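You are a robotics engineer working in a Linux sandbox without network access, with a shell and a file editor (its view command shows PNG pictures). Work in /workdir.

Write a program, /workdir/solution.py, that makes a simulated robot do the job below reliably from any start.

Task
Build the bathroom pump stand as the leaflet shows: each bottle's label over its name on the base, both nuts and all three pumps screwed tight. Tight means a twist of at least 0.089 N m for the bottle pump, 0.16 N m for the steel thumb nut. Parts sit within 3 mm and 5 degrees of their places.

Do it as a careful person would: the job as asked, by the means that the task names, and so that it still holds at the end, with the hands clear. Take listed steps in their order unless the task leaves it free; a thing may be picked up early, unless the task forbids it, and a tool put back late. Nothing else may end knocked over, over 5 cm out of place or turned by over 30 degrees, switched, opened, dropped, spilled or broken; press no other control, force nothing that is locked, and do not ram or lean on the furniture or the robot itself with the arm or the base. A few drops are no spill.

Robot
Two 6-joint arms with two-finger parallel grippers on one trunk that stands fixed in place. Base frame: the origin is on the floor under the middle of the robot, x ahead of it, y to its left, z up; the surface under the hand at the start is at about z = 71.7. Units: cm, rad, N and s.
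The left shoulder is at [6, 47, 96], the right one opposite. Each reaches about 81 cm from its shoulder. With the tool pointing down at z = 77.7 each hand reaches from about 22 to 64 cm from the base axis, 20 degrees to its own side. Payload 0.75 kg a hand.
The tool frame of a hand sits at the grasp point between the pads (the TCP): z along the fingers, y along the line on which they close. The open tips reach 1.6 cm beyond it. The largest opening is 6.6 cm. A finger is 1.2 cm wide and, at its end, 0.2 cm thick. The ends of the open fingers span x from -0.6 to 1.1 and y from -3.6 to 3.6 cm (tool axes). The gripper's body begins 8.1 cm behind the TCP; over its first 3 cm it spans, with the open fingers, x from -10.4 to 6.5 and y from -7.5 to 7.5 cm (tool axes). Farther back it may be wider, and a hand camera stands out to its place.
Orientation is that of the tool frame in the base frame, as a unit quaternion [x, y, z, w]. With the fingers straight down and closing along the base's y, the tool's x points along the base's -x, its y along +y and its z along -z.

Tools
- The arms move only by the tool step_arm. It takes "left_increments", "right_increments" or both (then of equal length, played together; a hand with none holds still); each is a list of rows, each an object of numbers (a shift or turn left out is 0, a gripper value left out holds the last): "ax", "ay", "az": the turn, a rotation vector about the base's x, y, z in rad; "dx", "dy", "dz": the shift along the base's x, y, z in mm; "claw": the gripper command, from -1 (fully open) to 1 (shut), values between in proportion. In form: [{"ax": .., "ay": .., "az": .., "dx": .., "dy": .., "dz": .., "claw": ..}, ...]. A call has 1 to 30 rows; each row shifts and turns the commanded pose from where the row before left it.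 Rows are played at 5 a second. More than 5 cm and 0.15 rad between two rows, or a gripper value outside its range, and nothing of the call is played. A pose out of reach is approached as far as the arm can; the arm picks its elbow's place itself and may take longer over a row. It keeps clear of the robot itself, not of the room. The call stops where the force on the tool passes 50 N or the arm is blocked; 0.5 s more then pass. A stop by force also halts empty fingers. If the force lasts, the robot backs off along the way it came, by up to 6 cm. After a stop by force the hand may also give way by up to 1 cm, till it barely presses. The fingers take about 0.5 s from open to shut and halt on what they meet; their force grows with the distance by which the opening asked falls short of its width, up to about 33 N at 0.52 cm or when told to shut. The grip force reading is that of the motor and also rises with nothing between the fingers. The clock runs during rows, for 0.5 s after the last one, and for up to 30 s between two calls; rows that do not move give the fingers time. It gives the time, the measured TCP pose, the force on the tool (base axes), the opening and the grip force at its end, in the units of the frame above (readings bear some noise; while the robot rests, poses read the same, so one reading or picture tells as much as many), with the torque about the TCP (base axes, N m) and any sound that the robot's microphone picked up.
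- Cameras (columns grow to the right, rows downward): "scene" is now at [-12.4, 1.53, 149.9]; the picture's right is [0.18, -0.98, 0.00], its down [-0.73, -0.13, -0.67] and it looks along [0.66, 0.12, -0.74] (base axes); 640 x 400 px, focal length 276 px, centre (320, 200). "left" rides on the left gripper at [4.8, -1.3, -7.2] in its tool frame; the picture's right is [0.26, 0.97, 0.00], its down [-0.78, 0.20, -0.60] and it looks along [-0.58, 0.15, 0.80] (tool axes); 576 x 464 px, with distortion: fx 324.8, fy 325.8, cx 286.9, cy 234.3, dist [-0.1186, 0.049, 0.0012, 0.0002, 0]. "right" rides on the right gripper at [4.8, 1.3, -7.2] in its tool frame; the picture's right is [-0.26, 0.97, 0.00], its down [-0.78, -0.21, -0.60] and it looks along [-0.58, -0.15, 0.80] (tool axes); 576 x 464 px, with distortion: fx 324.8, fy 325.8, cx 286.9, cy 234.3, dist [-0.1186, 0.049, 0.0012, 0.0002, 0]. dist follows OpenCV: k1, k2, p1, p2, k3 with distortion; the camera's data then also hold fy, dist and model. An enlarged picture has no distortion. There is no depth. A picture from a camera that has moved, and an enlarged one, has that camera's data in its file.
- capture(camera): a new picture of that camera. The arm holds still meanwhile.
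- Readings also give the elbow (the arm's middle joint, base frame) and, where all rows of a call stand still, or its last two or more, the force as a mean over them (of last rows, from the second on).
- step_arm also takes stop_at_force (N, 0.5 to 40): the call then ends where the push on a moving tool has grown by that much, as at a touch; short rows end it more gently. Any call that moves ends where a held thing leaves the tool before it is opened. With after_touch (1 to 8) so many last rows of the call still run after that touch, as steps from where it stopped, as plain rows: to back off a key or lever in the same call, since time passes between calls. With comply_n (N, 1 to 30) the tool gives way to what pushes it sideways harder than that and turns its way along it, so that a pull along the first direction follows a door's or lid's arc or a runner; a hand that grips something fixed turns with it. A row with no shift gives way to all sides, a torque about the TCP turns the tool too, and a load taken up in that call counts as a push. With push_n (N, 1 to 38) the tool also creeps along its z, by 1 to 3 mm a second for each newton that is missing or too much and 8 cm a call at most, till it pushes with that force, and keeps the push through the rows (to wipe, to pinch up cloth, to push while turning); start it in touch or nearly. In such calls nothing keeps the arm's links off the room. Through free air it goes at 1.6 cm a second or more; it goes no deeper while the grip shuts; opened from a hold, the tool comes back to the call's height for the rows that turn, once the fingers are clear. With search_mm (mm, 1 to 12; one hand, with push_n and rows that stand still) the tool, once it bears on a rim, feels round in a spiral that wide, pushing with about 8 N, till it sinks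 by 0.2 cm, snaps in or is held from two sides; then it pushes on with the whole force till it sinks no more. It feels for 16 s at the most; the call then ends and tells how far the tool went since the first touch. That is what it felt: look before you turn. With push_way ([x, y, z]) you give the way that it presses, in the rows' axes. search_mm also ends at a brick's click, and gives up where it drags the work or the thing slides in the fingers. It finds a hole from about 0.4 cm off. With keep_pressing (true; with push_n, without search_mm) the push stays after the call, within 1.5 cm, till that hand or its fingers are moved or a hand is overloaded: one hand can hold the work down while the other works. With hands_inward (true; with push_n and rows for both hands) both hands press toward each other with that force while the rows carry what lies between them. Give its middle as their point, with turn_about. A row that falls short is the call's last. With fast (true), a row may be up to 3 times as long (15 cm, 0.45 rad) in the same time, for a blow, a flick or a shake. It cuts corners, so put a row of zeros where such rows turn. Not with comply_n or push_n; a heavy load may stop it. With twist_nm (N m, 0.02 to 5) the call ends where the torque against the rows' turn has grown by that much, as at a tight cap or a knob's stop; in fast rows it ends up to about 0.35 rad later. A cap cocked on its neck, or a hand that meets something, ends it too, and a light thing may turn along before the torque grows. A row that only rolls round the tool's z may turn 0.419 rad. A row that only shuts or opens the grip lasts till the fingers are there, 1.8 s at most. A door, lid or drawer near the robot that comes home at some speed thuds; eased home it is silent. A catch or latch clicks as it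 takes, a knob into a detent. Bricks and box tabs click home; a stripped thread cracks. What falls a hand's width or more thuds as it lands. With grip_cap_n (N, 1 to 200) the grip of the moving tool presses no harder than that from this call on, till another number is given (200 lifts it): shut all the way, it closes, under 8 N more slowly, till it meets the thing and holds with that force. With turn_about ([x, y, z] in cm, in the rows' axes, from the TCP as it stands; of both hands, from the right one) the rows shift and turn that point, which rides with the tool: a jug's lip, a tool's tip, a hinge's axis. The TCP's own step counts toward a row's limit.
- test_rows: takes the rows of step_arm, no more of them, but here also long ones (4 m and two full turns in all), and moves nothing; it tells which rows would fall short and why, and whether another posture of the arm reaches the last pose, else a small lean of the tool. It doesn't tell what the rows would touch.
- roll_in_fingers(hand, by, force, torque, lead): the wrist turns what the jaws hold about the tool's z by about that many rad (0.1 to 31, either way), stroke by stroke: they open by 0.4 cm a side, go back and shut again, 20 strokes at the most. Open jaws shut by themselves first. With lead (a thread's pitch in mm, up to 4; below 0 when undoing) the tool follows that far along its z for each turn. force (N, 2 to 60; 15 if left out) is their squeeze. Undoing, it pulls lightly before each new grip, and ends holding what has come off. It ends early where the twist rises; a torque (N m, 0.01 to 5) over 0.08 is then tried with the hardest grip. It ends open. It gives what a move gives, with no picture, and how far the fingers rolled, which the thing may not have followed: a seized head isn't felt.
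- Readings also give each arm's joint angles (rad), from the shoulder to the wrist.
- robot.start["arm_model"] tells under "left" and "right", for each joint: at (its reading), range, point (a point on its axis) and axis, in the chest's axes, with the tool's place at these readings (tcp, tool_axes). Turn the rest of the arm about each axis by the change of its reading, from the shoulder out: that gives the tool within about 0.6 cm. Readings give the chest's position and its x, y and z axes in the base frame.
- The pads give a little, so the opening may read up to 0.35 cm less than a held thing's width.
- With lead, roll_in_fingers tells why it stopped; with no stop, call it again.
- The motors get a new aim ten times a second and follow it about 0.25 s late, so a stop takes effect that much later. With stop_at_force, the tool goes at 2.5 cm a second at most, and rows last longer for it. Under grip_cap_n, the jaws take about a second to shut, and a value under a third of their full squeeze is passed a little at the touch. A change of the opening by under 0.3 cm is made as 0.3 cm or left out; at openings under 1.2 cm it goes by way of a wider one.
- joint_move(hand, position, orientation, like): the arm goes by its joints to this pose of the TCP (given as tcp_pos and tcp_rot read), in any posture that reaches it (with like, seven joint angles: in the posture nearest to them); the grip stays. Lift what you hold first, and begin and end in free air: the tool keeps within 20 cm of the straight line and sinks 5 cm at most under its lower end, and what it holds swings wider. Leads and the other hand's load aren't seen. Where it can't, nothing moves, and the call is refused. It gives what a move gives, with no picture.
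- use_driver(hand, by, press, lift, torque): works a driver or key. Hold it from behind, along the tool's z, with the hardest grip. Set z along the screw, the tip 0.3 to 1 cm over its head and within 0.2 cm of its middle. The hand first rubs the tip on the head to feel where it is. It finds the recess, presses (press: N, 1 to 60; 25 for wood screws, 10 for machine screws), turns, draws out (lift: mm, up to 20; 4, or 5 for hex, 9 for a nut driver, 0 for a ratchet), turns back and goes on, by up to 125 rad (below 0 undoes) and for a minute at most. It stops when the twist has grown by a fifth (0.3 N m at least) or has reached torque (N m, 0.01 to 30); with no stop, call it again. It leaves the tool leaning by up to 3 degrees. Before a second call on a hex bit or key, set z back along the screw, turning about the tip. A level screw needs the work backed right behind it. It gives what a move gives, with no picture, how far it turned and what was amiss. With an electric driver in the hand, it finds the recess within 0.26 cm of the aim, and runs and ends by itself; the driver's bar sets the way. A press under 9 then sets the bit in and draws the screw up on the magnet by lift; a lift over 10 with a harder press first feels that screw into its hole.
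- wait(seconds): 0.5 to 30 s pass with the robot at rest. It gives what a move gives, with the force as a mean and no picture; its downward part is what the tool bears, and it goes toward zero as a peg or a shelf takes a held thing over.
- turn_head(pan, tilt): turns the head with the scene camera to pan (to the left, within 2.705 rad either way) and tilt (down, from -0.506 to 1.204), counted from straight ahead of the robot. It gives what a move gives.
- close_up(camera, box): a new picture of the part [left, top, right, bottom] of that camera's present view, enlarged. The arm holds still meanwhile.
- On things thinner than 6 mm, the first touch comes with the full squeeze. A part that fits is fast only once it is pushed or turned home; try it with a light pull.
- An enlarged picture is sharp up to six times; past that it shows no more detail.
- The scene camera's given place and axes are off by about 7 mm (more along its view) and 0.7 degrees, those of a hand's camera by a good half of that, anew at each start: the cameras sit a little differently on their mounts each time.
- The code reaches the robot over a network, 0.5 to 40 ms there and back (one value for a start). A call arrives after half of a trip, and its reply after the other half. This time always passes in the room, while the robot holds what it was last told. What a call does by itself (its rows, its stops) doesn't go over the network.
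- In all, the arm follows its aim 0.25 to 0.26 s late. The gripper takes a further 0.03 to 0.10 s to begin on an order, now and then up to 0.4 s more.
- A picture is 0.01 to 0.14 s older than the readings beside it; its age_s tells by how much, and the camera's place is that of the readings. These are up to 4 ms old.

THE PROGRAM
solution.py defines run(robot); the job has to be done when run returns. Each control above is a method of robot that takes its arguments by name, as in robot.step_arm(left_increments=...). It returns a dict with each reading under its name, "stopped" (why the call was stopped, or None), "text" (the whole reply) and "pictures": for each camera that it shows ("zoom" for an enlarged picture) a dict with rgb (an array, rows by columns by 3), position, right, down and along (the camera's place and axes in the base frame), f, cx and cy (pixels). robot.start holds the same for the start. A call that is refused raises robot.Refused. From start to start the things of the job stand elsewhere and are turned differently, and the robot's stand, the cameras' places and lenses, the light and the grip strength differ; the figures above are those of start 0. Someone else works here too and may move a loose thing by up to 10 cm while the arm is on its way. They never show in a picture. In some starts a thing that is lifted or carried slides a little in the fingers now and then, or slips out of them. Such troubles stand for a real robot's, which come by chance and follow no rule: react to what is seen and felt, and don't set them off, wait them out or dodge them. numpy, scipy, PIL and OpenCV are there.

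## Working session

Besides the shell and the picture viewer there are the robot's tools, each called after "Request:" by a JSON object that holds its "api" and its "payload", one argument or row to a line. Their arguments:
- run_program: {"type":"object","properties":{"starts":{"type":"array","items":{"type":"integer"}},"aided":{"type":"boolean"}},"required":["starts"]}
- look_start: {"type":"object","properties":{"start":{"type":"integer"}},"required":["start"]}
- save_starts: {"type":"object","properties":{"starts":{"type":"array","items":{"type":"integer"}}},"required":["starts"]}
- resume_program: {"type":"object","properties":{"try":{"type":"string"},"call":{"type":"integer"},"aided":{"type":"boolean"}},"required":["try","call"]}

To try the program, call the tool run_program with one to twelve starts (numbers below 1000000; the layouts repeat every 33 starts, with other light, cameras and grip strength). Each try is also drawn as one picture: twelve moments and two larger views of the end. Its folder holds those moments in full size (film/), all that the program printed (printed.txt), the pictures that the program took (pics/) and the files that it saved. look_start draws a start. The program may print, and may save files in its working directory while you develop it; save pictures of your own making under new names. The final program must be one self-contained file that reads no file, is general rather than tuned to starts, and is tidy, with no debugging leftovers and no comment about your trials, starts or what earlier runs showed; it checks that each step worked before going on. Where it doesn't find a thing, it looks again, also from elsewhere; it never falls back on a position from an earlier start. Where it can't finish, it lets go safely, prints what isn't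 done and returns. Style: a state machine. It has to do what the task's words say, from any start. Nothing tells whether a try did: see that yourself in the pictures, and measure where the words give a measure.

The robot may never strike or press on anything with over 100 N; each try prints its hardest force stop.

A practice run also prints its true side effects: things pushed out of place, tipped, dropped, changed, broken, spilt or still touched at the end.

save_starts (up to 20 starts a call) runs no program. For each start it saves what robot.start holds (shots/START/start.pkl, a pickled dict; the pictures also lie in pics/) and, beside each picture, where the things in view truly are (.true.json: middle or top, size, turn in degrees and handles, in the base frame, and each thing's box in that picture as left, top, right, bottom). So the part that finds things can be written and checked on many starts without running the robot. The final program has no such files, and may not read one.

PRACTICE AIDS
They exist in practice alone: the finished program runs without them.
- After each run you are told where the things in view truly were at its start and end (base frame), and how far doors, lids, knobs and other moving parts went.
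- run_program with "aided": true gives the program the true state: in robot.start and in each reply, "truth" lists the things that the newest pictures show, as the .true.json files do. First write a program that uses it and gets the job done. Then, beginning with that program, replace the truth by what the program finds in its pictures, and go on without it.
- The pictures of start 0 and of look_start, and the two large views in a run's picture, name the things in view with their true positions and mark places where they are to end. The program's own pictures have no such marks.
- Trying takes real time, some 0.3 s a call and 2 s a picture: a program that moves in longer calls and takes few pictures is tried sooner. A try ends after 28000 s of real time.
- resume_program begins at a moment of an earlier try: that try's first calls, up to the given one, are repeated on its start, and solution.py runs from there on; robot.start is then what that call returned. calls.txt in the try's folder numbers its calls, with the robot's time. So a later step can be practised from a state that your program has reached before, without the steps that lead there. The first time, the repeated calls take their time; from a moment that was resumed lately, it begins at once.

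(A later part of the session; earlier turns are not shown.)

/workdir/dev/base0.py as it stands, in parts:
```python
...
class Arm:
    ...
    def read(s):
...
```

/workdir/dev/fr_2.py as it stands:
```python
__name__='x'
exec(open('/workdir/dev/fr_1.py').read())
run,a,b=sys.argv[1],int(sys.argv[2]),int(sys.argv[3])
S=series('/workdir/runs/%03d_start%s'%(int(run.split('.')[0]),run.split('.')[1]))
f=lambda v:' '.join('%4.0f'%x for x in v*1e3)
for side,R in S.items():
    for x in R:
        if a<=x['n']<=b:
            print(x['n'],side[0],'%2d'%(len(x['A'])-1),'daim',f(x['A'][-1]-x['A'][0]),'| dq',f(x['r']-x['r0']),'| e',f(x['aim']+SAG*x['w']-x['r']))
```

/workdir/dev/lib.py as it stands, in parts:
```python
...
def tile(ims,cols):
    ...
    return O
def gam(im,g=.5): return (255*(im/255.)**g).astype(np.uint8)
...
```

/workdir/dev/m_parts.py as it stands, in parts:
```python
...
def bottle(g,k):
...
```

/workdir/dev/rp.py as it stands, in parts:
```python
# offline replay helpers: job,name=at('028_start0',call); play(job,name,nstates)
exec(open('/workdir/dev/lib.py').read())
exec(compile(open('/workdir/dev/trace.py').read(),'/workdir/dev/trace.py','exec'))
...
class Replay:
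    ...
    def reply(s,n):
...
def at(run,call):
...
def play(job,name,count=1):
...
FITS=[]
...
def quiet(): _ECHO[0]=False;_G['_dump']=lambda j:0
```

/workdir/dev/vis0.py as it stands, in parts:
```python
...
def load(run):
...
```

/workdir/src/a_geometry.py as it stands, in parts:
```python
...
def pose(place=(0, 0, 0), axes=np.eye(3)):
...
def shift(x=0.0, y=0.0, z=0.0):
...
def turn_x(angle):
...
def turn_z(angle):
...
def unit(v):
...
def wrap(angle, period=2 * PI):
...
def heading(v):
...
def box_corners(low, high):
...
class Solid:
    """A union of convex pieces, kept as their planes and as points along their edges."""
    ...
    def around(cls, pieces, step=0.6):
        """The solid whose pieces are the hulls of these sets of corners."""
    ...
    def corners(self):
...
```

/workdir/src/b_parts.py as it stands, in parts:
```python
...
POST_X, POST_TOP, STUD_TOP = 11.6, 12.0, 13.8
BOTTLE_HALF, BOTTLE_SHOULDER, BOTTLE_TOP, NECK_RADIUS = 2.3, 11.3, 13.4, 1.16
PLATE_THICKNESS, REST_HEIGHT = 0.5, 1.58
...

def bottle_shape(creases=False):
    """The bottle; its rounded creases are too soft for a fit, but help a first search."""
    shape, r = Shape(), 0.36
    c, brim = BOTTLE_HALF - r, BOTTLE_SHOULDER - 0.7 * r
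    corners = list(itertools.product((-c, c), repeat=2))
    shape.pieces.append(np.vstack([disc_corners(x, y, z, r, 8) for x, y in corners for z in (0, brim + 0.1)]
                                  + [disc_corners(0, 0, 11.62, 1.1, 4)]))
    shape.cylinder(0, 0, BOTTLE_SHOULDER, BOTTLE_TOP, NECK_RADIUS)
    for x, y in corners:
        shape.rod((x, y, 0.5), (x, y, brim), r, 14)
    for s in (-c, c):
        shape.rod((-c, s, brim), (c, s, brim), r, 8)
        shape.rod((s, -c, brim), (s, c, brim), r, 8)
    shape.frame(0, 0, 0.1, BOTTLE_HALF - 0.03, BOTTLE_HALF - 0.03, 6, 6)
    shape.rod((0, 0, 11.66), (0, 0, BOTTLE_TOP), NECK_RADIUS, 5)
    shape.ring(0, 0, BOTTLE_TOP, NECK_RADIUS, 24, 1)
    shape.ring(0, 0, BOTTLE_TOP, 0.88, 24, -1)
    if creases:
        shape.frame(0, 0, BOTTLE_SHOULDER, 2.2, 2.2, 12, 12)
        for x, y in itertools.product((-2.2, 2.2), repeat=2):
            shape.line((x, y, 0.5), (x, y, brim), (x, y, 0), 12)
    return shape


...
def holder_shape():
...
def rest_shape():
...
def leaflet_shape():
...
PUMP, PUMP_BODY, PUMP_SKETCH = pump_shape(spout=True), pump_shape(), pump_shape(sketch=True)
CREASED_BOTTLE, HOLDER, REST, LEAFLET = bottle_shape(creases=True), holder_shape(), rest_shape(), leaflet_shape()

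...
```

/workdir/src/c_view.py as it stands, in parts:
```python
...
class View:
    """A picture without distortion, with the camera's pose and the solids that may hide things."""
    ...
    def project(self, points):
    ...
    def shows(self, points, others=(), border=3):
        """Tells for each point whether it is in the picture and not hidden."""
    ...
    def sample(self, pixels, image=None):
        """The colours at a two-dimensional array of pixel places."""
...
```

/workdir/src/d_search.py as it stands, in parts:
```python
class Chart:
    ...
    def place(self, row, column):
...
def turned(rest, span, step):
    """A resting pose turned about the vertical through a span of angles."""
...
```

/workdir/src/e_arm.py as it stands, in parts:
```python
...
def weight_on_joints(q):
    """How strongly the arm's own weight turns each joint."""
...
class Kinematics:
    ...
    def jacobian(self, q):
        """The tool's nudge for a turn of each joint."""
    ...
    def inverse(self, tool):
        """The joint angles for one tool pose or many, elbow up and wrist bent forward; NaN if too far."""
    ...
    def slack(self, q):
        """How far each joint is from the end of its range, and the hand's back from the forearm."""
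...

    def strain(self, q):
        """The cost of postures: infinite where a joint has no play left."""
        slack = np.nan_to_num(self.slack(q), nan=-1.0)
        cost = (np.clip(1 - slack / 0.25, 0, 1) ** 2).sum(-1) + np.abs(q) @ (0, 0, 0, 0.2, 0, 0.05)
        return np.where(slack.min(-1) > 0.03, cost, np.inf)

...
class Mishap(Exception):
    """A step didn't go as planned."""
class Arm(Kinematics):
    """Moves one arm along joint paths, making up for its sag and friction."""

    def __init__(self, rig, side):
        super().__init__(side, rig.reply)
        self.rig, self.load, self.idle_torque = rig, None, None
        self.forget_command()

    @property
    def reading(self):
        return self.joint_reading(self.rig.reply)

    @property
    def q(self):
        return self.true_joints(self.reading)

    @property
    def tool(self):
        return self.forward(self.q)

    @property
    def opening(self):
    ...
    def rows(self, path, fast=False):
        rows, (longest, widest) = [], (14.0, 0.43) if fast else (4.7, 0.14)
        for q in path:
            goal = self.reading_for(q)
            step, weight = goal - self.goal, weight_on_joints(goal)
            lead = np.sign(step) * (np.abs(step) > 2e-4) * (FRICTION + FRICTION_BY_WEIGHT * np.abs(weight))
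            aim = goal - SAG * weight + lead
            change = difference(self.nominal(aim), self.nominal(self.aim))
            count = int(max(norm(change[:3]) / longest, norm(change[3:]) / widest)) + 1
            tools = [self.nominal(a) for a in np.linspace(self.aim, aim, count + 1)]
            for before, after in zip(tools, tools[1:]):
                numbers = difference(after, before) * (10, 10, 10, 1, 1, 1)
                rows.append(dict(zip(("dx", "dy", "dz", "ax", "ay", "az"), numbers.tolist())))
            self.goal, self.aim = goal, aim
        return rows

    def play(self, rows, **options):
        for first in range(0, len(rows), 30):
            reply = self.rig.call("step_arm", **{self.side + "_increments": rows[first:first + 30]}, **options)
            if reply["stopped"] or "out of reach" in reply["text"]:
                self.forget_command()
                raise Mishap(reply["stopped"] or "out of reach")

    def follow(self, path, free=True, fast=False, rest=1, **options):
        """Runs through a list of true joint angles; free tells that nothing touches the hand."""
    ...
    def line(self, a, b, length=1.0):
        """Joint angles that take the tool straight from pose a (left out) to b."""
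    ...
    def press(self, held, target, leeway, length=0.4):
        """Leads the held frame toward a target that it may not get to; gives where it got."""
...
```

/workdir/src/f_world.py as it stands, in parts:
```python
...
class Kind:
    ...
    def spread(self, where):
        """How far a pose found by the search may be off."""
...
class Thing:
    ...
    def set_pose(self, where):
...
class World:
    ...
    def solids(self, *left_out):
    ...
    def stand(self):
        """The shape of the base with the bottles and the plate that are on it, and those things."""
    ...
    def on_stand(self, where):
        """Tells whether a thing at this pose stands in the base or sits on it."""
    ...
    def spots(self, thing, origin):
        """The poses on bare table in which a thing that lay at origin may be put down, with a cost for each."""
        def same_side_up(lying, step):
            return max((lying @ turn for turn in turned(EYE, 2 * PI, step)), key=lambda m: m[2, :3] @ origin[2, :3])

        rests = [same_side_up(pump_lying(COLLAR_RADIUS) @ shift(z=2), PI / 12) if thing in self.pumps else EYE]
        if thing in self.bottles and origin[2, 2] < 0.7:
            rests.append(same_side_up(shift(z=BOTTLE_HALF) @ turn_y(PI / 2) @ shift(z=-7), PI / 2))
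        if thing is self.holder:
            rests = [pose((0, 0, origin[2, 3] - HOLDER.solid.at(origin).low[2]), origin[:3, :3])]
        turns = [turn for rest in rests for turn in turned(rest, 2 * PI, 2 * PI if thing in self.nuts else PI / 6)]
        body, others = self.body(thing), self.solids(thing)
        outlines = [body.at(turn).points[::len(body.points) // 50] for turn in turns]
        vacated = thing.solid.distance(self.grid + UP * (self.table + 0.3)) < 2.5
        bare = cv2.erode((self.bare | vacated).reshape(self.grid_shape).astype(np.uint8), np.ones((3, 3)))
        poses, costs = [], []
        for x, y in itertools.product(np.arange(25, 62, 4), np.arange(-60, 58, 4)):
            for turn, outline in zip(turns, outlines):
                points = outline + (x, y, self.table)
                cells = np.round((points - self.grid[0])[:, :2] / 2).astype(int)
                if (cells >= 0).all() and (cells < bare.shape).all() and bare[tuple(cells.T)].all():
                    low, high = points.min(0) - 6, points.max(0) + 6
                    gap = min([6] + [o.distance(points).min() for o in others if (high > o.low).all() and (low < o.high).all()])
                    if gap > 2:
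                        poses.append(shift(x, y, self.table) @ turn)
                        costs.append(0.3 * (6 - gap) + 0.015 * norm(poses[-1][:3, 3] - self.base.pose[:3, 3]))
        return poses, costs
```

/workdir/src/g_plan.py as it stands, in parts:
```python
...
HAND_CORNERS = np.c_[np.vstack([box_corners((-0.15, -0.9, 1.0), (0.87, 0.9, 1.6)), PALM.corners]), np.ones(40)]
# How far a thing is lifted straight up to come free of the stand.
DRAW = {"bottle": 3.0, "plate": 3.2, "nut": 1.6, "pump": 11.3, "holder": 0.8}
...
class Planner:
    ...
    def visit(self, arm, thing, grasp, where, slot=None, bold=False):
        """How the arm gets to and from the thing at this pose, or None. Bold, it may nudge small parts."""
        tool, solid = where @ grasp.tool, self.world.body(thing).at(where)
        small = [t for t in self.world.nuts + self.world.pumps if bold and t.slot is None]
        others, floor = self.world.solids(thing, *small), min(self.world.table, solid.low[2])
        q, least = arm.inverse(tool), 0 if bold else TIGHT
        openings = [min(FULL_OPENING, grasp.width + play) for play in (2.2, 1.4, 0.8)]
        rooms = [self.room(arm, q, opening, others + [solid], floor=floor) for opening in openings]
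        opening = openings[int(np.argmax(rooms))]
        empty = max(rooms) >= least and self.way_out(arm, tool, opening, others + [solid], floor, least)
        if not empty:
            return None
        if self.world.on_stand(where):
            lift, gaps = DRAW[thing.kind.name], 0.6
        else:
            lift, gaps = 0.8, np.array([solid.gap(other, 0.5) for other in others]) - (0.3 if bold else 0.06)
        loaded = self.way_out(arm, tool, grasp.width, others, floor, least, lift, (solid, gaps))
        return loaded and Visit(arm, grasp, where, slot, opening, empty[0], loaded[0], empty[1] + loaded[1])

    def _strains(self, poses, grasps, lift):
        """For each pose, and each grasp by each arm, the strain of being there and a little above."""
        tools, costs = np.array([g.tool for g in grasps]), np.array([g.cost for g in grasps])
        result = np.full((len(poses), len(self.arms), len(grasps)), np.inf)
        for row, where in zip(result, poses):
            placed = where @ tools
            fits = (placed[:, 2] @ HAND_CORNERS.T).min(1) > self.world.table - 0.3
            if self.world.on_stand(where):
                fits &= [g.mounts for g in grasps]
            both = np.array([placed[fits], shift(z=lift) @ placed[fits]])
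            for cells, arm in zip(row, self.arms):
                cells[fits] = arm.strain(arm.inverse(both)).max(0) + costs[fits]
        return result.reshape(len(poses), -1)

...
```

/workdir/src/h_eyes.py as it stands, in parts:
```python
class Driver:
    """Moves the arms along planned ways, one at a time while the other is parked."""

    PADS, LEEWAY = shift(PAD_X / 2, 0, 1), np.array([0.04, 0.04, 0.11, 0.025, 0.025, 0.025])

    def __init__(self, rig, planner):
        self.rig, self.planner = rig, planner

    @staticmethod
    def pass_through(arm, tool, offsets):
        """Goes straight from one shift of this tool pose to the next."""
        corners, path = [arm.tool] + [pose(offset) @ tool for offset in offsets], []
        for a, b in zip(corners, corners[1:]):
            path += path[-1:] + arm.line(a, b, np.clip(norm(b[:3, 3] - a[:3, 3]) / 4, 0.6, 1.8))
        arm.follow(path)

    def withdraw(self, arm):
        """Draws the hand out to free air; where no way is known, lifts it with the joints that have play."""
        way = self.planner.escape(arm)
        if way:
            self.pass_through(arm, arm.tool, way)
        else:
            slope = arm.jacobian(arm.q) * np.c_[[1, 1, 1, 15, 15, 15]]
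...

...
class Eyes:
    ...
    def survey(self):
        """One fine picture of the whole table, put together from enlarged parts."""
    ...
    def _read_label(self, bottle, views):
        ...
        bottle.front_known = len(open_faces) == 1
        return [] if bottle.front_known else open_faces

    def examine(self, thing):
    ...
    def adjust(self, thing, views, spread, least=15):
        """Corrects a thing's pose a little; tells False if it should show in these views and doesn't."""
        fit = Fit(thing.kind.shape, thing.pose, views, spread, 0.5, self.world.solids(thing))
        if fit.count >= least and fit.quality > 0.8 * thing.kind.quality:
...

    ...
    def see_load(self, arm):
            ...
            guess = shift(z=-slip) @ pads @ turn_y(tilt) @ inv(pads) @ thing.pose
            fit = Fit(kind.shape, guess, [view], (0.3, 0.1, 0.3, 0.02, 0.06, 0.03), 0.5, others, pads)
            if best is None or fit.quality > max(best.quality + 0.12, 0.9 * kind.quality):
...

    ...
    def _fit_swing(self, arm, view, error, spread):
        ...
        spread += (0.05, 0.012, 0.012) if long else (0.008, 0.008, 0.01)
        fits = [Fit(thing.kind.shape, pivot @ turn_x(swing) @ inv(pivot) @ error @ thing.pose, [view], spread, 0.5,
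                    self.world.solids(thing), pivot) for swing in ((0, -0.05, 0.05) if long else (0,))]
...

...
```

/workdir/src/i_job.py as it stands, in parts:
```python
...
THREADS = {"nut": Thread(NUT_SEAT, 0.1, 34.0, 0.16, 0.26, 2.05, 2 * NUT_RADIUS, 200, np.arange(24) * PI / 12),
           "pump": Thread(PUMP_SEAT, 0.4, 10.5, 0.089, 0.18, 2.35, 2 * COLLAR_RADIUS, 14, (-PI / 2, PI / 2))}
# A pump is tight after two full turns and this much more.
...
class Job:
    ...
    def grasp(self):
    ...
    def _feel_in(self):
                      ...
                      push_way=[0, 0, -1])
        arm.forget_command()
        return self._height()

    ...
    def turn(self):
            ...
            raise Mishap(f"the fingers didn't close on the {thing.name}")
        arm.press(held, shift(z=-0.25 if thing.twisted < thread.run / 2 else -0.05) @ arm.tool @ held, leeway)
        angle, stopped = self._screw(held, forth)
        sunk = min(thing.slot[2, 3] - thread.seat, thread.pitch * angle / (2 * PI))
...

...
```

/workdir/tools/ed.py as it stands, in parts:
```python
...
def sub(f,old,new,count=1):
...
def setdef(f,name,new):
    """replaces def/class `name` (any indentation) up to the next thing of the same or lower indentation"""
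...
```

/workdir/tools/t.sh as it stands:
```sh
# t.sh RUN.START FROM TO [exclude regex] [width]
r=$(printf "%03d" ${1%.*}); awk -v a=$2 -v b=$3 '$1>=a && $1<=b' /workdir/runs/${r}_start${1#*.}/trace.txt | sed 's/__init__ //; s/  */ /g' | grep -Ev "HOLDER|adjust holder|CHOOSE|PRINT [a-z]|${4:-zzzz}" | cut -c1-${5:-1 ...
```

View /workdir/v/a.png

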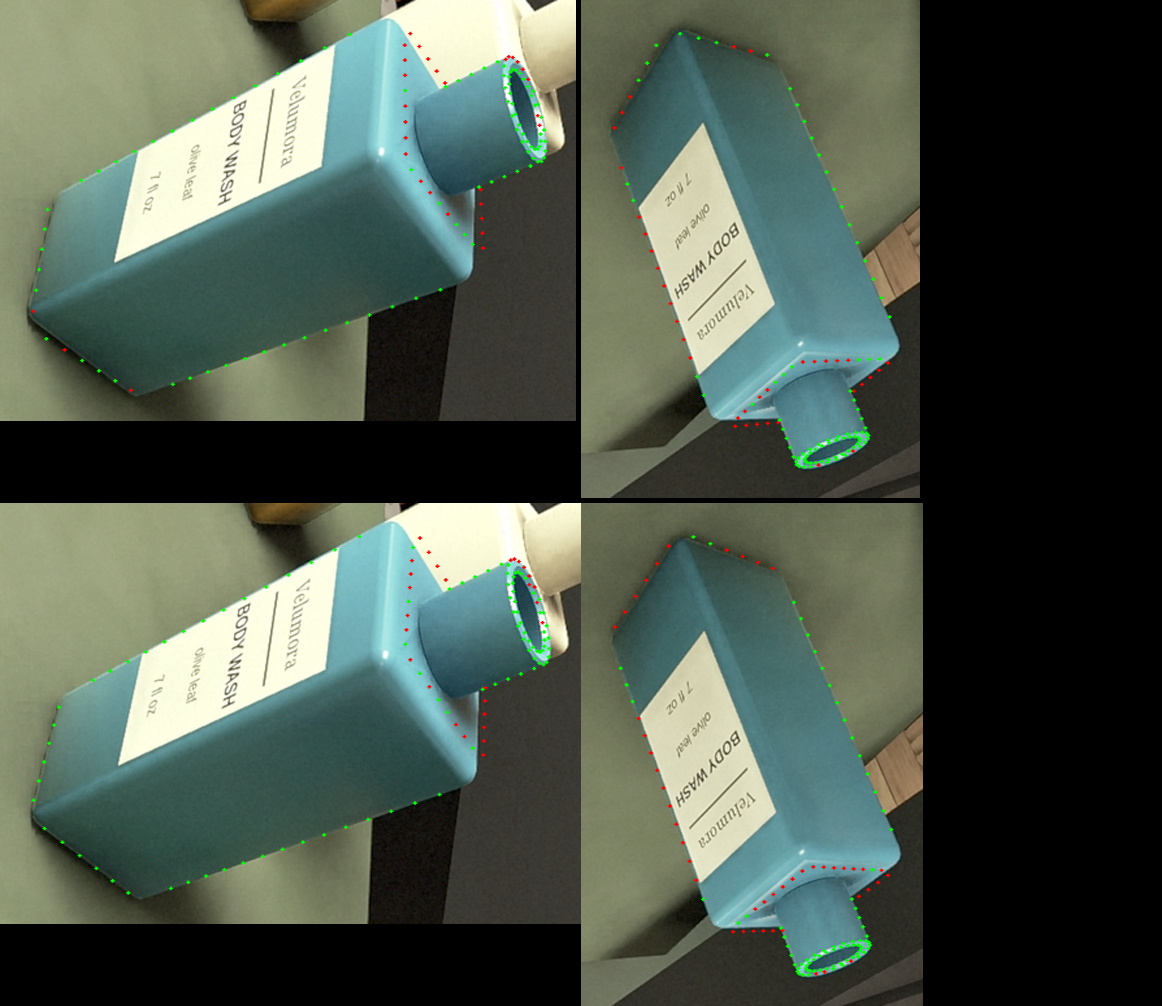

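```bash
cd /workdir && cat > dev/b_1.py <<'E'
# collects bottle examine views -> /tmp/bv.pkl
exec(open('/workdir/dev/rp.py').read());quiet()
import re
R=[]
for d in sorted(glob.glob('/workdir/runs/034_start*'))+[f'/workdir/runs/033_start{s}' for s in(7,9,13,14,16)]:
    run=os.path.basename(d);n=None
    for l in open(d+'/trace.txt'):
        p=l.split()
        if p[2]=='EXAMINE': n=int(p[0])
        if p[2]=='examine' and p[3] in('body','shampoo','conditioner') and 'ERR' in l and n<130:
            FITS.clear();job,name=at(run,(n,'EXAMINE'));play(job,name);t=job.thing
            if t.pose is None: continue
            f=[f for f in FITS if f[1] is BOTTLE][-1];yaw=float(re.findall(r'\] y(-?\d+)',l)[0])
            R.append((run,n,t.pose,yaw,[(dict(rgb=v.rgb,f=v.f,cx=v.centre[0]+.5,cy=v.centre[1]+.5),v.camera,v.screens) for v in f[3]],f[4],t.warmth))
pickle.dump(R,open('/tmp/bv.pkl','wb'));print(len(R),np.array([wrap(np.degrees(heading(r[2][:3,0]))-r[3],360) for r in R]).round(1))
E
OMP_NUM_THREADS=1 python3 dev/b_1.py
cat > dev/b_2.py <<'E'
exec(open('/workdir/dev/lib.py').read())
R=pickle.load(open('/tmp/bv.pkl','rb'));rows=[];lab=[]
for run,n,M,yaw,V,others,w in R:
    if abs(wrap(np.degrees(heading(M[:3,0]))-yaw,360))>1.5: continue
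    for v in [View(*x) for x in V]:
        for T in turned(EYE,2*PI,PI/2):
            F=M@T;e=put(inv(F),v.eye)
            if e[1]>3:  # far brim, at -y
                el=np.arctan2(e[2]-11,e[1]+2);nrm=np.array([0,-np.sin(el),np.cos(el)]);o=np.arange(-.5,.3,.02)
                P=np.array([[(x,-1.94,11.05)+(.36+k)*nrm for k in o] for x in np.linspace(-1.7,1.7,14)])
                ok=v.shows(put(F,P[:,25]),others+[Solid.around(BOTTLE.pieces[1:]).at(M)])
                if ok.sum()>2:
                    S=v.sample(v.project(put(F,P[ok])));g=norm(S[:,2:]-S[:,:-2],axis=2);rows.append((np.degrees(el),np.median(o[1:-1][g.argmax(1)])))
        if unit(v.eye-put(M,(0,-2.3,6)))@M[:3,1]<-.3:
            o=np.arange(-.3,.3,.02);res=[]
            for a,b,d in(((-1.5,-2.3,8.4),(1.5,-2.3,8.4),(0,0,1)),((-1.5,-2.3,3.2),(1.5,-2.3,3.2),(0,0,1)),((1.93,-2.3,3.6),(1.93,-2.3,8),(1,0,0)),((-1.93,-2.3,3.6),(-1.93,-2.3,8),(-1,0,0))):
                S=v.sample(v.project(put(M,np.linspace(a,b,9)[:,None]+np.outer(o,d)))).mean(0);g=norm(S[2:]-S[:-2],axis=1);res+=[o[1:-1][g.argmax()],g.max()]
            lab.append([w]+res)
A=np.array(rows)
for a in range(10,90,10):
    k=(A[:,0]>a)&(A[:,0]<a+10)
    if k.any(): print(a,k.sum(),np.percentile(A[k,1],[25,50,75]))
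L=np.array(lab)
for k in(L[:,0]<-.1,(L[:,0]>-.1)&(L[:,0]<.3),L[:,0]>.3): print(k.sum(),np.median(L[k],0))
E
python3 dev/b_2.py
```

```text
39 [-0.2 -1.7 -1.  -0.  -0.6 -0.6  1.3 -1.3 -0.3  2.2  1.9 -0.3 -0.6  0.1 -0.4 -0.8  0.  -0.8  7.  -0.4  0.5 -1.  -1.2 -0.1  0.3  0.9  1.5 -0.6 -3.8 -0.2 -5.7 -4.2 -1.1 -0.4 -0.6 -0.5 -0.5 -5.1  0.8]
10 1 [-0.2 -0.2 -0.2]
20 13 [-0.2  -0.18 -0.16]
30 41 [-0.15 -0.14 -0.12]
40 69 [-0.14 -0.12 -0.1 ]
50 1 [-0.09 -0.09 -0.09]
60 1 [-0.06 -0.06 -0.06]
7 [-0.2    0.06   8.393  0.14  30.339  0.04  47.735 -0.04  36.961]
11 [ 0.181  0.08   9.741  0.14  10.886  0.12  23.68   0.12  22.429]
11 [ 0.623  0.06   9.202  0.14  19.326 -0.02  48.576  0.06  35.037]
```

```bash
cd /workdir && python3 - <<'E'
exec(open('/workdir/tools/ed.py').read())
sub('b','c, brim = BOTTLE_HALF - r, BOTTLE_SHOULDER - 0.7 * r\n    corners = list(itertools.product((-c, c), repeat=2))','c, brim = BOTTLE_HALF - r, BOTTLE_SHOULDER - r\n    corners = [(-c, -c), (c, -c), (c, c), (-c, c)]')
sub('b','2.3, 11.3, 13.4, 1.16','2.3, 11.2, 13.4, 1.16')
sub('b','''    for x, y in corners:
        shape.rod((x, y, 0.5), (x, y, brim), r, 14)
    for s in (-c, c):
        shape.rod((-c, s, brim), (c, s, brim), r, 8)
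        shape.rod((s, -c, brim), (s, c, brim), r, 8)
''','''    for corner, following in zip(corners, corners[1:] + corners[:1]):
        shape.rod((*corner, 0.5), (*corner, brim), r, 14)
        shape.line((*corner, brim), (*following, brim), (0, 0, 0), 14, radius=r)
''')
E
OMP_NUM_THREADS=1 python3 dev/b_1.py; sed -i 's/11.05)/10.84)/' dev/b_2.py; python3 dev/b_2.py
```

```text
39 [-0.5 -1.7 -1.2 -0.1 -0.2 -0.7  0.9 -1.3 -0.1  0.6  1.1 -0.2  0.4 -0.1 -0.2 -1.1  0.1 -0.8  1.  -0.1  0.5 -1.1 -0.9 -0.1  0.4  1.   1.5 -0.8 -2.4 -0.3  0.1 -0.  -0.8 -0.8 -0.6 -0.3 -0.6 -4.6  0.4]
10 1 [-0.02 -0.02 -0.02]
20 15 [0.   0.   0.02]
30 44 [0.   0.02 0.04]
40 80 [0.   0.02 0.04]
50 1 [-0.14 -0.14 -0.14]
60 1 [0.02 0.02 0.02]
11 [-0.261  0.08  12.262  0.12  42.753  0.02  55.155  0.02  53.558]
11 [ 0.18   0.06  10.004  0.14  10.701  0.12  24.183  0.12  21.903]
13 [ 0.614  0.06   8.698  0.12  20.372 -0.02  33.976  0.06  34.538]
```

```bash
cd /workdir && python3 - <<'E'
exec(open('/workdir/tools/ed.py').read())
sub('b','def bottle_shape(creases=False):','def bottle_shape(creases=False, label=False):')
sub('b','''    if creases:
        shape.frame''','''    if label:
        for s in (-1, 1):
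            shape.line((1.95 * s, -BOTTLE_HALF, 3.3), (1.95 * s, -BOTTLE_HALF, 8.5), (s, 0, 0), 10)
            shape.line((-1.95, -BOTTLE_HALF, 5.9 + 2.58 * s), (1.95, -BOTTLE_HALF, 5.9 + 2.58 * s), (0, 0, s), 8)
    if creases:
        shape.frame''')
sub('b','CREASED_BOTTLE, HOLDER, REST, LEAFLET = bottle_shape(creases=True), holder_shape(), rest_shape(), leaflet_shape()','CREASED_BOTTLE, LABELLED_BOTTLE = bottle_shape(creases=True), bottle_shape(label=True)\nHOLDER, REST, LEAFLET = holder_shape(), rest_shape(), leaflet_shape()')
sub('f','''    @property
    def done(self):''','''    @property
    def shape(self):
        return LABELLED_BOTTLE if self.kind.name == "bottle" and self.front_known else self.kind.shape

    @property
    def done(self):''')
sub('h','''        return [] if bottle.front_known else open_faces
''','''        if bottle.front_known:
            fits = [Fit(bottle.shape, bottle.pose @ turn_z(yaw), views, bottle.kind.spread(bottle.pose), 0.3, others)
                    for yaw in (0, -0.08, 0.08)]
            bottle.set_pose(max(fits, key=lambda fit: fit.quality).pose)
        return [] if bottle.front_known else open_faces
''')
sub('h','fit = Fit(thing.kind.shape, thing.pose, views, spread, 0.5, self.world.solids(thing))','fit = Fit(thing.shape, thing.pose, views, spread, 0.5, self.world.solids(thing))')
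sub('h','fit = Fit(kind.shape, guess, [view], (0.3, 0.1','fit = Fit(thing.shape, guess, [view], (0.3, 0.1')
sub('h','fits = [Fit(thing.kind.shape, pivot @ turn_x(swing)','fits = [Fit(thing.shape, pivot @ turn_x(swing)')
# command after a push
setdef('e','forget_command','''
    @staticmethod
    def command_for(goal, step):
        """The command that brings the joints to rest at this reading, at the end of this step."""
        weight = weight_on_joints(goal)
        lead = np.sign(step) * (np.abs(step) > 2e-4) * (FRICTION + FRICTION_BY_WEIGHT * np.abs(weight))
        return goal - SAG * weight + lead

    def forget_command(self, push=(0, 0, 0)):
        """Takes the command from the readings, after the robot has set it by itself while pushing this way."""
        self.goal = self.reading
        self.aim = self.command_for(self.goal, np.linalg.lstsq(self.jacobian(self.goal), np.r_[push, 0, 0, 0])[0])
''')
sub('e','''            step, weight = goal - self.goal, weight_on_joints(goal)
            lead = np.sign(step) * (np.abs(step) > 2e-4) * (FRICTION + FRICTION_BY_WEIGHT * np.abs(weight))
            aim = goal - SAG * weight + lead
''','''            aim = self.command_for(goal, goal - self.goal)
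''')
sub('e','''            if reply["stopped"] or "out of reach" in reply["text"]:
                self.forget_command()
                raise Mishap(reply["stopped"] or "out of reach")
''','''            if reply["stopped"] or "out of reach" in reply["text"]:
                self.forget_command()
                if reply["stopped"] or len(rows) > 1:
                    raise Mishap(reply["stopped"] or "out of reach")
''')
sub('i','arm.forget_command()','arm.forget_command(-UP)')
# screwing
sub('i','2 * COLLAR_RADIUS, 14, (-PI / 2, PI / 2)','2 * COLLAR_RADIUS, 21, (-PI / 2, PI / 2)')
sub('i','''        arm.press(held, shift(z=-0.25 if thing.twisted < thread.run / 2 else -0.05) @ arm.tool @ held, leeway)
''','''        depth = (0.2 if thing.twisted < thread.run / 2 else 0.05) + thread.pitch * forth / (2 * PI)
        arm.press(held, shift(z=-depth) @ arm.tool @ held, leeway)
''')
E
OMP_NUM_THREADS=1 python3 dev/b_1.py; sh tools/t.sh 34.4 440 545 'fit<|steer|press|see_stand|lower' 170;  sh tools/t.sh 34.4 1028 1040 'fit<(fitted|_fit)|steer|press|see_stand|lower' 170
```

```text
39 [ 0.4 -1.5 -2.2 -1.7 -0.8 -0.7  1.3 -0.4 -1.  -1.1  0.4 -0.7  1.1  0.7 -0.6  0.6 -0.9 -1.3  0.9 -0.1 -0.8 -1.  -0.5 -0.2  1.4 -0.1  1.1 -1.1 -0.4 -0.1  0.1 -0.5 -1.2 -0.5 -0.1 -1.  -0.5 -0.9  0.4]
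 443 482 examine nut1 (50.82,-7.42,71.45 y-0.0 t0.1) ERR[-0.18 -0.21 -0.05] y138 t0 w0.00 frontTrue 
 443 482 route nut1 r w2.4 t40 o2.2 c3.4 @51,-7 -> r w2.4 t40 o2.2 c1.9 slot12 
 443 482 GRASP nut1
 446 487 adjust nut1 True (50.80,-7.36,71.46 y-0.0 t0.1) ERR[-0.2 -0.16 -0.04] y138 t0 
 451 494 set_opening right 0.0 -> 2.4 grip32.5 
 452 496 CARRY nut1
 453 496 see_load (49.47,-11.77,75.59 y-0.6 t1.8) ERR[-0.25 -0.17 0.09] y138 t0 open2.4 
 455 500 see_load (39.76,16.46,87.55 y48.2 t0.9) ERR[-0.05 -0.25 0.05] y-173 t1 open2.4 
 455 500 SEAT nut1
 457 500 !! SEAT nut1 Mishap('the arm has no straight way to its aim') @ line<pass_through<seat
 457 500 RECOVER nut1
 463 500 find leaflet(76,11) holder(61,-22) base(35,7) nut1(40,16) pump0(32,-27) pump1(42,5) pump2(38,-16) 
 463 500 find leaflet(76,11) holder(61,-22) base(35,7) nut1(40,16) pump0(32,-27) pump1(42,5) pump2(38,-16) 
 463 500 CARRY nut1
 464 500 see_load (39.76,16.46,87.54 y48.2 t1.1) ERR[-0.05 -0.25 0.04] y-173 t1 open2.4 
 464 500 route nut1 held bold - -> r w2.4 t37 o2.2 c0.1 @49,-24 
 466 506 see_load (48.90,-24.17,74.67 y-0.5 t0.2) ERR[-0.3 -0.18 0.17] y138 t3 open2.4 
 466 506 SET_DOWN nut1
 469 509 RELEASE nut1
 472 513 EXAMINE nut1
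 477 518 examine nut1 (49.17,-23.91,71.39 y-0.0 t0.0) ERR[-0.23 -0.11 -0.11] y139 t0 w0.00 frontTrue 
 477 518 route nut1 r w2.4 t40 o2.2 c0.1 @49,-24 -> r w2.4 t40 o2.2 c1.9 slot12 
 477 518 GRASP nut1
 480 524 adjust nut1 True (49.17,-23.91,71.43 y-0.0 t0.1) ERR[-0.23 -0.11 -0.07] y139 t0 
 484 530 set_opening right 0.0 -> 2.38 grip33.1 
 485 532 CARRY nut1
 486 532 see_load (49.45,-23.92,74.87 y0.4 t1.1) ERR[-0.15 -0.23 0.07] y140 t0 open2.38 
 489 540 see_load (39.85,16.23,87.26 y-42.1 t0.4) ERR[-0.05 -0.17 0.06] y97 t1 open2.38 
 489 540 SEAT nut1
 491 540 !! SEAT nut1 Mishap('the arm has no straight way to its aim') @ line<pass_through<seat
 491 540 RECOVER nut1
 497 540 find leaflet(76,11) holder(61,-22) base(35,7) nut1(40,16) pump0(32,-27) pump1(42,5) pump2(38,-16) 
 497 540 find leaflet(76,11) holder(61,-22) base(35,7) nut1(40,16) pump0(32,-27) pump1(42,5) pump2(38,-16) 
 497 540 CARRY nut1
 498 540 see_load (39.86,16.24,87.26 y-42.2 t0.6) ERR[-0.05 -0.17 0.06] y97 t1 open2.38 
 498 540 route nut1 held bold None 
 498 540 route nut1 held aside bold None 
 498 540 !! CARRY nut1 Mishap('there is no place for the nut') @ _replan<carry
 498 540 RECOVER nut1
 504 540 find leaflet(76,11) holder(61,-22) base(35,7) nut1(40,16) pump0(32,-27) pump1(42,5) pump2(38,-16) 
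 504 540 find leaflet(76,11) holder(61,-22) base(35,7) nut1(40,16) pump0(32,-27) pump1(42,5) pump2(38,-16) 
 504 540 CARRY nut1
 505 540 see_load (39.86,16.24,87.25 y-42.2 t0.9) ERR[-0.05 -0.16 0.05] y97 t1 open2.38 
 505 540 route nut1 held aside bold None 
 505 540 route nut1 held aside bold None 
 505 540 !! CARRY nut1 Mishap('there is no place for the nut') @ _replan<carry
 505 540 RECOVER nut1
 505 540 PUT_BACK nut1
 507 554 RELEASE nut1
 510 558 EXAMINE nut1
 514 562 examine nut1 (49.30,-23.99,71.44 y-0.5 t1.8) ERR[-0.2 -0.12 -0.06] y139 t0 w0.00 frontTrue 
 514 562 route nut1 r w2.4 t38 o2.2 c0.5 @49,-24 -> r w2.4 t40 o2.2 c1.9 slot12 
 514 562 GRASP nut1
 517 565 adjust nut1 True (49.31,-24.03,71.47 y-0.5 t1.5) ERR[-0.19 -0.15 -0.03] y139 t0 
 521 571 set_opening right 0.0 -> 2.35 grip33.8 
 522 573 CARRY nut1
 523 573 see_load (49.14,-24.01,80.45 y-0.9 t0.9) ERR[-0.27 -0.1 0.05] y138 t0 open2.35 
 525 576 see_load (39.62,16.50,87.18 y123.3 t0.8) ERR[-0.09 -0.21 0.08] y-97 t1 open2.35 
 525 576 SEAT nut1
 527 576 !! SEAT nut1 Mishap('the arm has no straight way to its aim') @ line<pass_through<seat
 527 576 RECOVER nut1
 533 576 find leaflet(76,11) holder(61,-22) base(35,7) nut1(40,16) pump0(32,-27) pump1(42,5) pump2(38,-16) 
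 533 576 find leaflet(76,11) holder(61,-22) base(35,7) nut1(40,16) pump0(32,-27) pump1(42,5) pump2(38,-16) 
 533 576 CARRY nut1
 534 576 see_load (39.62,16.50,87.19 y123.3 t1.0) ERR[-0.09 -0.21 0.09] y-97 t1 open2.35 
 534 576 route nut1 held bold - -> r w2.4 t38 o0.8 c6.1 @45,-28 
 536 584 see_load (45.26,-28.12,75.05 y-0.2 t0.2) ERR[-0.24 -0.02 0.05] y139 t2 open2.35 
 536 584 SET_DOWN nut1
 539 587 RELEASE nut1
 542 591 EXAMINE nut1
1028 1116 fit_mounted pump0 (-6.27,0.09,13.00 y-0.2 t0.9) TRUE z13.0 y0 t0 
1028 1116 REVIEW pump0
1034 1116 find leaflet(76,11) holder(61,-22) base(33,9) pump1(45,-43) 
1034 1116 find leaflet(76,11) holder(61,-22) base(33,9) pump1(45,-43) 
1034 1116 route pump1 r w3.0 t15 o2.2 c0.1 @45,-43 -> r w3.0 t15 o2.2 c0.1 @45,-3 cpu8
1034 1116 GRASP pump1
1038 1132 fit<adjust> PUMP q0.00 n104 d[-0.02 -0.01 -0.00|-0.0 0.0 0.2] 
1038 1132 !! GRASP pump1 Mishap("the pump isn't where it was") @ grasp
1038 1132 RECOVER pump1
1039 1135 REVIEW pump1
```

```bash
cd /workdir && cat > /tmp/a.py <<'E'
exec(open('/workdir/dev/rp.py').read());quiet()
job,name=at('34.4',(455,'SEAT'));a=job.place.arm
for o in job.place.loaded_way+[0*UP]: q=a.inverse(pose(o)@job.place.where@job.place.grasp.tool);print(o,q,a.slack(q))
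E
python3 /tmp/a.py; sh tools/t.sh 34.17 850 880 'fit<(fitted|see)|see_stand|lower|find' 150 | grep -v 'PUMP_BODY q0.[0-3]';  sh tools/t.sh 34.18 460 484 'fit<(fitted|_fit)|see_stand|lower|find' 170; python3 dev/fr_2.py 34.18 468 476
```

```text
[0.  0.  1.6] [ 1.13  1.12  0.47 -0.24  0.89 -2.76] [0.76 0.07 0.07 2.53 0.67 0.15 1.75]
[-0.69 -0.76  2.83] [ 1.14  1.02  0.63 -0.26  0.84 -2.73] [0.75 0.16 0.22 2.52 0.61 0.18 1.88]
[0. 0. 0.] [ 1.13  1.13  0.51 -0.25  0.84 -2.74] [0.76 0.06 0.11 2.52 0.62 0.17 1.86]
 850 894 steer 0 steps, miss d[0.04 0.17 -0.19|0.1 0.1 -0.1] 
 855 900 steer 4 steps, miss d[-0.00 0.10 -0.30|0.3 0.3 0.4] 
 857 901 steer 2 steps, miss d[-0.01 -0.05 0.05|-0.2 0.2 0.3] 
 857 901 TURN pump0
 858 903 set_opening left 0.0 -> 2.97 grip13.4 
 859 904 press miss d[-0.00 -0.01 0.25|-0.0 -0.0 0.0] F[-0.8, 1.7, 5.7] 
 860 905 twist 1.20 torque 0.10 z84.98 
 861 906 twist 1.20 torque 0.13 z84.89 
 862 908 twist 0.90 torque 0.10 z84.83 
 862 908 screw 3.30 False total 3.3 tight False idle 0.105 
 867 911 fit<_fit_mounted> PUMP q0.00 n0 d[0.00 0.00 0.00|0.0 0.0 0.0] 
 867 911 fit_mounted pump0 None TRUE z13.5 y171 t0 
 867 911 !! TURN pump0 Mishap('the pump has left its thread') @ turn
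 867 911 RECOVER pump0
 868 916 REVIEW pump0
 874 916 EXAMINE pump0
 878 922 fit<_fit_mounted> PUMP_BODY q0.65 n169 d[-0.06 0.04 -0.05|-0.2 0.8 0.0] 
 878 922 fit<_fit_mounted> PUMP_BODY q0.70 n170 d[-0.03 0.07 0.46|0.5 0.3 0.0] 
 878 922 fit<_fit_mounted> PUMP_BODY q0.64 n169 d[-0.06 0.06 -0.20|0.6 0.7 -0.0] 
 878 922 fit<_fit_mounted> PUMP_BODY q0.47 n169 d[0.18 -0.04 -0.23|-0.2 0.4 -0.0] 
 878 922 fit<_fit_mounted> PUMP_BODY q0.44 n167 d[0.17 -0.06 -0.38|1.5 2.2 0.0] 
 878 922 fit<_fit_mounted> PUMP_BODY q0.43 n169 d[-0.07 0.08 0.07|-0.8 -0.8 -0.0] 
 878 922 fit<_fit_mounted> PUMP q0.63 n201 d[-0.01 0.00 -0.01|0.0 0.3 0.4] 
 878 922 fit_mounted pump0 (6.19,-0.03,13.38 y171.3 t1.0) TRUE z13.5 y171 t0 
 878 922 examine pump0 (42.52,2.51,84.69 y91.0 t1.0) ERR[ 0.49 0.02 -0.02] y91 t0 w0.00 frontTrue 
 878 922 GRIP pump0
 878 922 stroke pump0 l w3.0 t0 o1.4 c0.0 slot6 [-2. 3.8] for [6.28] 
 462 492 examine holder (53.23,-23.86,71.23 y105.9 t0.3) ERR[ 0.65 0.04 -0.12] y-74 t0 w0.00 frontTrue 
 462 492 EXAMINE pump1
 466 498 fit<_locate> PUMP_SKETCH q0.84 n177 d[0.22 0.27 -0.16|0.4 -0.3 0.0] 
 466 498 fit<_locate> PUMP q0.78 n274 d[-0.03 -0.03 -0.01|-0.6 -1.1 -0.2] 
 466 498 examine pump1 (52.83,-15.27,73.39 y-129.7 t91.3) ERR[ 0.71 0.05 -0.18] y-39 t90 w0.00 frontTrue 
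 466 498 route nut1 None 
 466 498 blockers nut1: ['pump2'] 
 466 498 route pump2 aside None 
 466 498 blockers pump2: [] 
 466 498 route nut1 bold r w2.4 t40 o2.2 c3.5 @72,-28 -> r w2.4 t40 o2.2 c0.7 slot-12 
 466 498 GRASP nut1
 469 504 fit<adjust> NUT q1.00 n20 d[-0.10 0.03 -0.00|0.0 -0.1 -0.0] 
 469 504 adjust nut1 True (71.42,-28.39,70.95 y0.0 t0.1) ERR[ 0.52 0.01 -0.35] y-151 t0 
 470 506 steer 0 steps, miss d[-0.03 -0.09 0.08|-0.2 0.2 0.0] 
 474 511 !! GRASP nut1 Mishap('the hand is held back') @ steer<<genexpr><<genexpr><reach<grasp
 474 511 RECOVER nut1
 475 513 !! RECOVER nut1 Mishap('the hand is held back') @ take_stock<follow<pass_through<withdraw<get_clear<_travel<park<recover
 475 513 RECOVER nut1
 477 518 REVIEW nut1
 483 518 EXAMINE pump2
468 r 23 daim  -69  632 -1260 -2323   51 -2402 | dq  -66  641 -1257 -2330   50 -2389 | e    0    7   11    3    1   -7
470 r  6 daim    6  128  -29  -12 -121    0 | dq    0  127  -18  -18 -111    3 | e    5    8   -1    9   -9  -10
471 r  5 daim   -4   56  -20    4  -41    1 | dq    1   41  -39    8  -48   -2 | e    1   23   19    4   -1   -7
472 r  3 daim    0    2   15   -2    0    0 | dq   10   11    6   -8  -10    9 | e   -9   14   27   10    8  -15
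473 r  3 daim   10   17   -8 -112   24  112 | dq    7    1   -1 -104    9  109 | e   -6   30   20    3   23  -12
474 r  3 daim  -22   11   -4   98   26 -116 | dq   -8    2  -12   92   24  -95 | e  -20   39   28    8   26  -32
475 r  6 daim    5 -214   56   11  118  -12 | dq  -12 -149   74    9  154  -26 | e   -4  -27   11   11  -11  -18
476 r  6 daim   -1 -218  288   -9   -6    9 | dq   -1 -228  283  -12  -14   -2 | e   -3  -18   16   14   -3   -7
```

```bash
cd /workdir && python3 - <<'E'
exec(open('/workdir/tools/ed.py').read())
sub('e','''    def strain(self, q):
        """The cost of postures: infinite where a joint has no play left."""''','''    def strain(self, q, play=0.03):
        """The cost of postures: infinite where a joint has less play left than this."""''')
sub('e','np.where(slack.min(-1) > 0.03, cost, np.inf)','np.where((slack > play).all(-1), cost, np.inf)')
sub('g','''            if self.world.on_stand(where):
                fits &= [g.mounts for g in grasps]
''','''            play = STAND_PLAY if self.world.on_stand(where) else 0.03
            if self.world.on_stand(where):
                fits &= [g.mounts for g in grasps]
''')
sub('g','arm.strain(arm.inverse(both)).max(0)','arm.strain(arm.inverse(both), play).max(0)')
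sub('g','''# How far a thing is lifted straight up''','''# The play that the joints need for aiming a part at the stand.
STAND_PLAY = np.array([0.05, 0.07, 0.15, 0.05, 0.05, 0.08, 0.03])
# How far a thing is lifted straight up''')
sub('f','2 * PI if thing in self.nuts else PI / 6)]','PI / 2 if thing in self.nuts else PI / 6)]')
E
sh tools/t.sh 33.15 45 240 'fit<|steer|press|see_stand|lower|find|RECOVER|REVIEW|EXAMINE|set_open' 140 | awk '!s[$3 $4 $5 $6 $7]++' | head -70
```

```text
 45 64 calibrate True (25.88,18.62,71.23 y127.9 t0.0) ERR[ 0.48 -0.18 0.03] y128 t0 pockets [ 6.25 0. -6.25] scene d[0.41 -0.63 -0.38|0.4 0.
 55 77 examine conditioner None w0.00 frontFalse 
 66 86 examine conditioner (32.32,45.09,73.48 y39.3 t90.2) ERR[ 0.61 -0.36 -0.05] y-50 t90 w0.10 frontTrue 
 72 94 examine shampoo (42.30,25.03,76.89 y54.6 t107.2) ERR[ 0.41 -0.46 0.02] y-149 t107 w-0.22 frontTrue 
 76 98 examine nut1 (47.20,10.97,71.17 y0.0 t0.1) ERR[ 0.4 -0.33 -0.03] y114 t0 w0.00 frontTrue 
 80 103 examine nut0 (59.09,12.06,71.11 y0.0 t0.1) ERR[ 0.39 -0.44 -0.09] y-106 t0 w0.00 frontTrue 
 84 106 examine pump2 None w0.00 frontTrue 
 91 111 EXPLORE pump2
 123 167 examine body (35.31,63.80,71.09 y-173.2 t0.1) ERR[ 0.7 -0.39 -0.11] y-173 t0 w0.51 frontTrue 
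 127 173 examine plate (41.29,29.32,72.71 y121.1 t0.3) ERR[ 0.59 -0.38 -0.04] y-59 t0 w0.00 frontTrue 
 132 182 examine pump1 (46.47,-11.09,73.52 y78.7 t90.2) ERR[ 0.24 -0.3 -0.03] y169 t90 w0.00 frontTrue 
 136 186 examine holder (49.35,-12.36,71.21 y102.0 t0.2) ERR[ 0.37 -0.27 -0.04] y-78 t0 w0.00 frontTrue 
 140 190 examine pump0 (44.73,-26.89,72.58 y30.5 t89.3) ERR[ 0.24 -0.24 -0.11] y165 t89 w0.00 frontTrue 
 140 190 route body None 
 140 190 route conditioner l w4.6 t1 o2.0 c0.2 @32,45 -> l w4.6 t90 o2.0 c0.5 @29,32 
 140 190 GRASP conditioner
 144 199 adjust conditioner True (32.28,45.14,73.51 y39.0 t89.6) ERR[ 0.59 -0.35 0.06] y-50 t90 
 148 206 CARRY conditioner
 149 206 see_load (32.38,45.13,76.58 y38.9 t88.7) ERR[ 0.49 -0.36 0.13] y-50 t90 open4.5 
 151 211 see_load (29.07,32.12,74.44 y149.9 t0.4) ERR[ 0.8 -0.25 -0.16] y149 t1 open4.5 
 151 211 SET_DOWN conditioner
 154 215 RELEASE conditioner
 160 222 examine conditioner (28.69,32.12,71.15 y149.4 t0.2) ERR[ 0.51 -0.27 -0.05] y151 t0 w0.13 frontTrue 
 160 222 route conditioner l w4.6 t0 o2.0 c0.2 @29,32 -> l w4.6 t0 o2.0 c0.2 slot0 
 163 227 adjust conditioner True (28.65,32.13,71.17 y149.9 t0.7) ERR[ 0.52 -0.23 -0.03] y151 t0 
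 168 233 see_load (29.03,31.93,74.54 y149.9 t0.7) ERR[ 0.55 -0.3 0.14] y151 t0 open4.47 
 170 236 see_load (25.71,18.95,75.95 y128.0 t0.9) ERR[ 0.39 -0.21 0.15] y129 t1 open4.47 
 170 236 SEAT conditioner
 174 237 see_load (25.75,18.84,74.91 y127.8 t0.3) ERR[ 0.48 -0.17 0.11] y129 t1 open4.47 
 183 244 fit_mounted conditioner (0.03,0.16,0.82 y-0.4 t0.8) TRUE z0.8 y1 t0 
 189 244 route shampoo l w4.6 t0 o2.0 c0.2 @35,64 -> l w4.6 t0 o2.0 c0.4 slot-6 
 189 244 GRASP shampoo
 192 251 adjust shampoo True (35.24,63.75,71.11 y-173.4 t0.7) ERR[ 0.69 -0.38 -0.09] y-173 t0 
 197 259 CARRY shampoo
 198 259 see_load (35.58,64.17,74.41 y-173.3 t0.5) ERR[ 0.69 -0.29 0.01] y-173 t1 open4.5 
 200 264 see_load (29.50,13.84,85.70 y127.4 t0.2) ERR[ 0.52 -0.28 0.1 ] y128 t0 open4.5 
 200 264 SEAT shampoo
 204 266 see_load (29.70,13.74,75.15 y128.5 t0.5) ERR[ 0.45 -0.23 0.15] y129 t0 open4.5 
 211 272 see_load (29.60,13.87,74.32 y127.5 t1.5) ERR[ 0.44 -0.25 0.11] y128 t1 open4.5 
 217 276 see_load (29.84,13.53,74.72 y127.6 t0.8) ERR[ 0.43 -0.2 0.12] y128 t1 open4.5 
 223 284 feel_in 0.07 clock: 283.5 left_tcp_pos: [29.87, 14.11, 82.87] left_tcp_rot: [0.398, 0.917, 0.003, -0.014] left_wrist_force: [-0.6, 
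 223 284 RELEASE shampoo
 227 286 fit_mounted shampoo (-6.24,0.02,0.73 y0.2 t0.4) TRUE z0.8 y0 t0 
 233 286 blockers body: [] 
 233 286 route body bold None 
 233 286 GIVE_UP -
 233 286 FINISH -
 234 293 PRINT Not done: the body wash bottle isn't in place; the plate isn't in place; the nut isn't in place; the nut isn't in place; the 
```

```bash
cd /workdir && cat > tools/sv.py <<'E'
# sv.py scale RUN.START:call ... -> survey mosaics, cropped, v/a.png
exec(open('/workdir/dev/rp.py').read());quiet();ims=[]
for a in sys.argv[2:]:
    r,c=a.split(':');job,name=at(r,(int(c),'REVIEW'));v=job.eyes.survey();p=v.project(box_corners((22,-55,72),(78,58,80)));lo=np.maximum(p.min(0),0).astype(int);hi=p.max(0).astype(int)
    im=gam(np.clip(v.rgb[lo[1]:hi[1],lo[0]:hi[0],::-1],0,255),.7);s=float(sys.argv[1]);im=cv2.resize(im,None,fx=s,fy=s,interpolation=cv2.INTER_AREA);cv2.putText(im,a,(4,18),0,.6,(255,0,255),2);ims.append(im)
cv2.imwrite('/workdir/v/a.png',tile(ims,1 if len(ims)<4 else 2))
E
python3 tools/sv.py 0.85 33.15:50 33.7:50 33.14:50
```

```text
Traceback (most recent call last):
  File "/workdir/tools/sv.py", line 4, in <module>
    r,c=a.split(':');job,name=at(r,(int(c),'REVIEW'));v=job.eyes.survey();p=v.project(box_corners((22,-55,72),(78,58,80)));lo=np.maximum(p.min(0),0).astype(int);hi=p.max(0).astype(int)
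                              ~~^^^^^^^^^^^^^^^^^^^^^
  File "<string>", line 28, in at
IndexError: list index out of range
```

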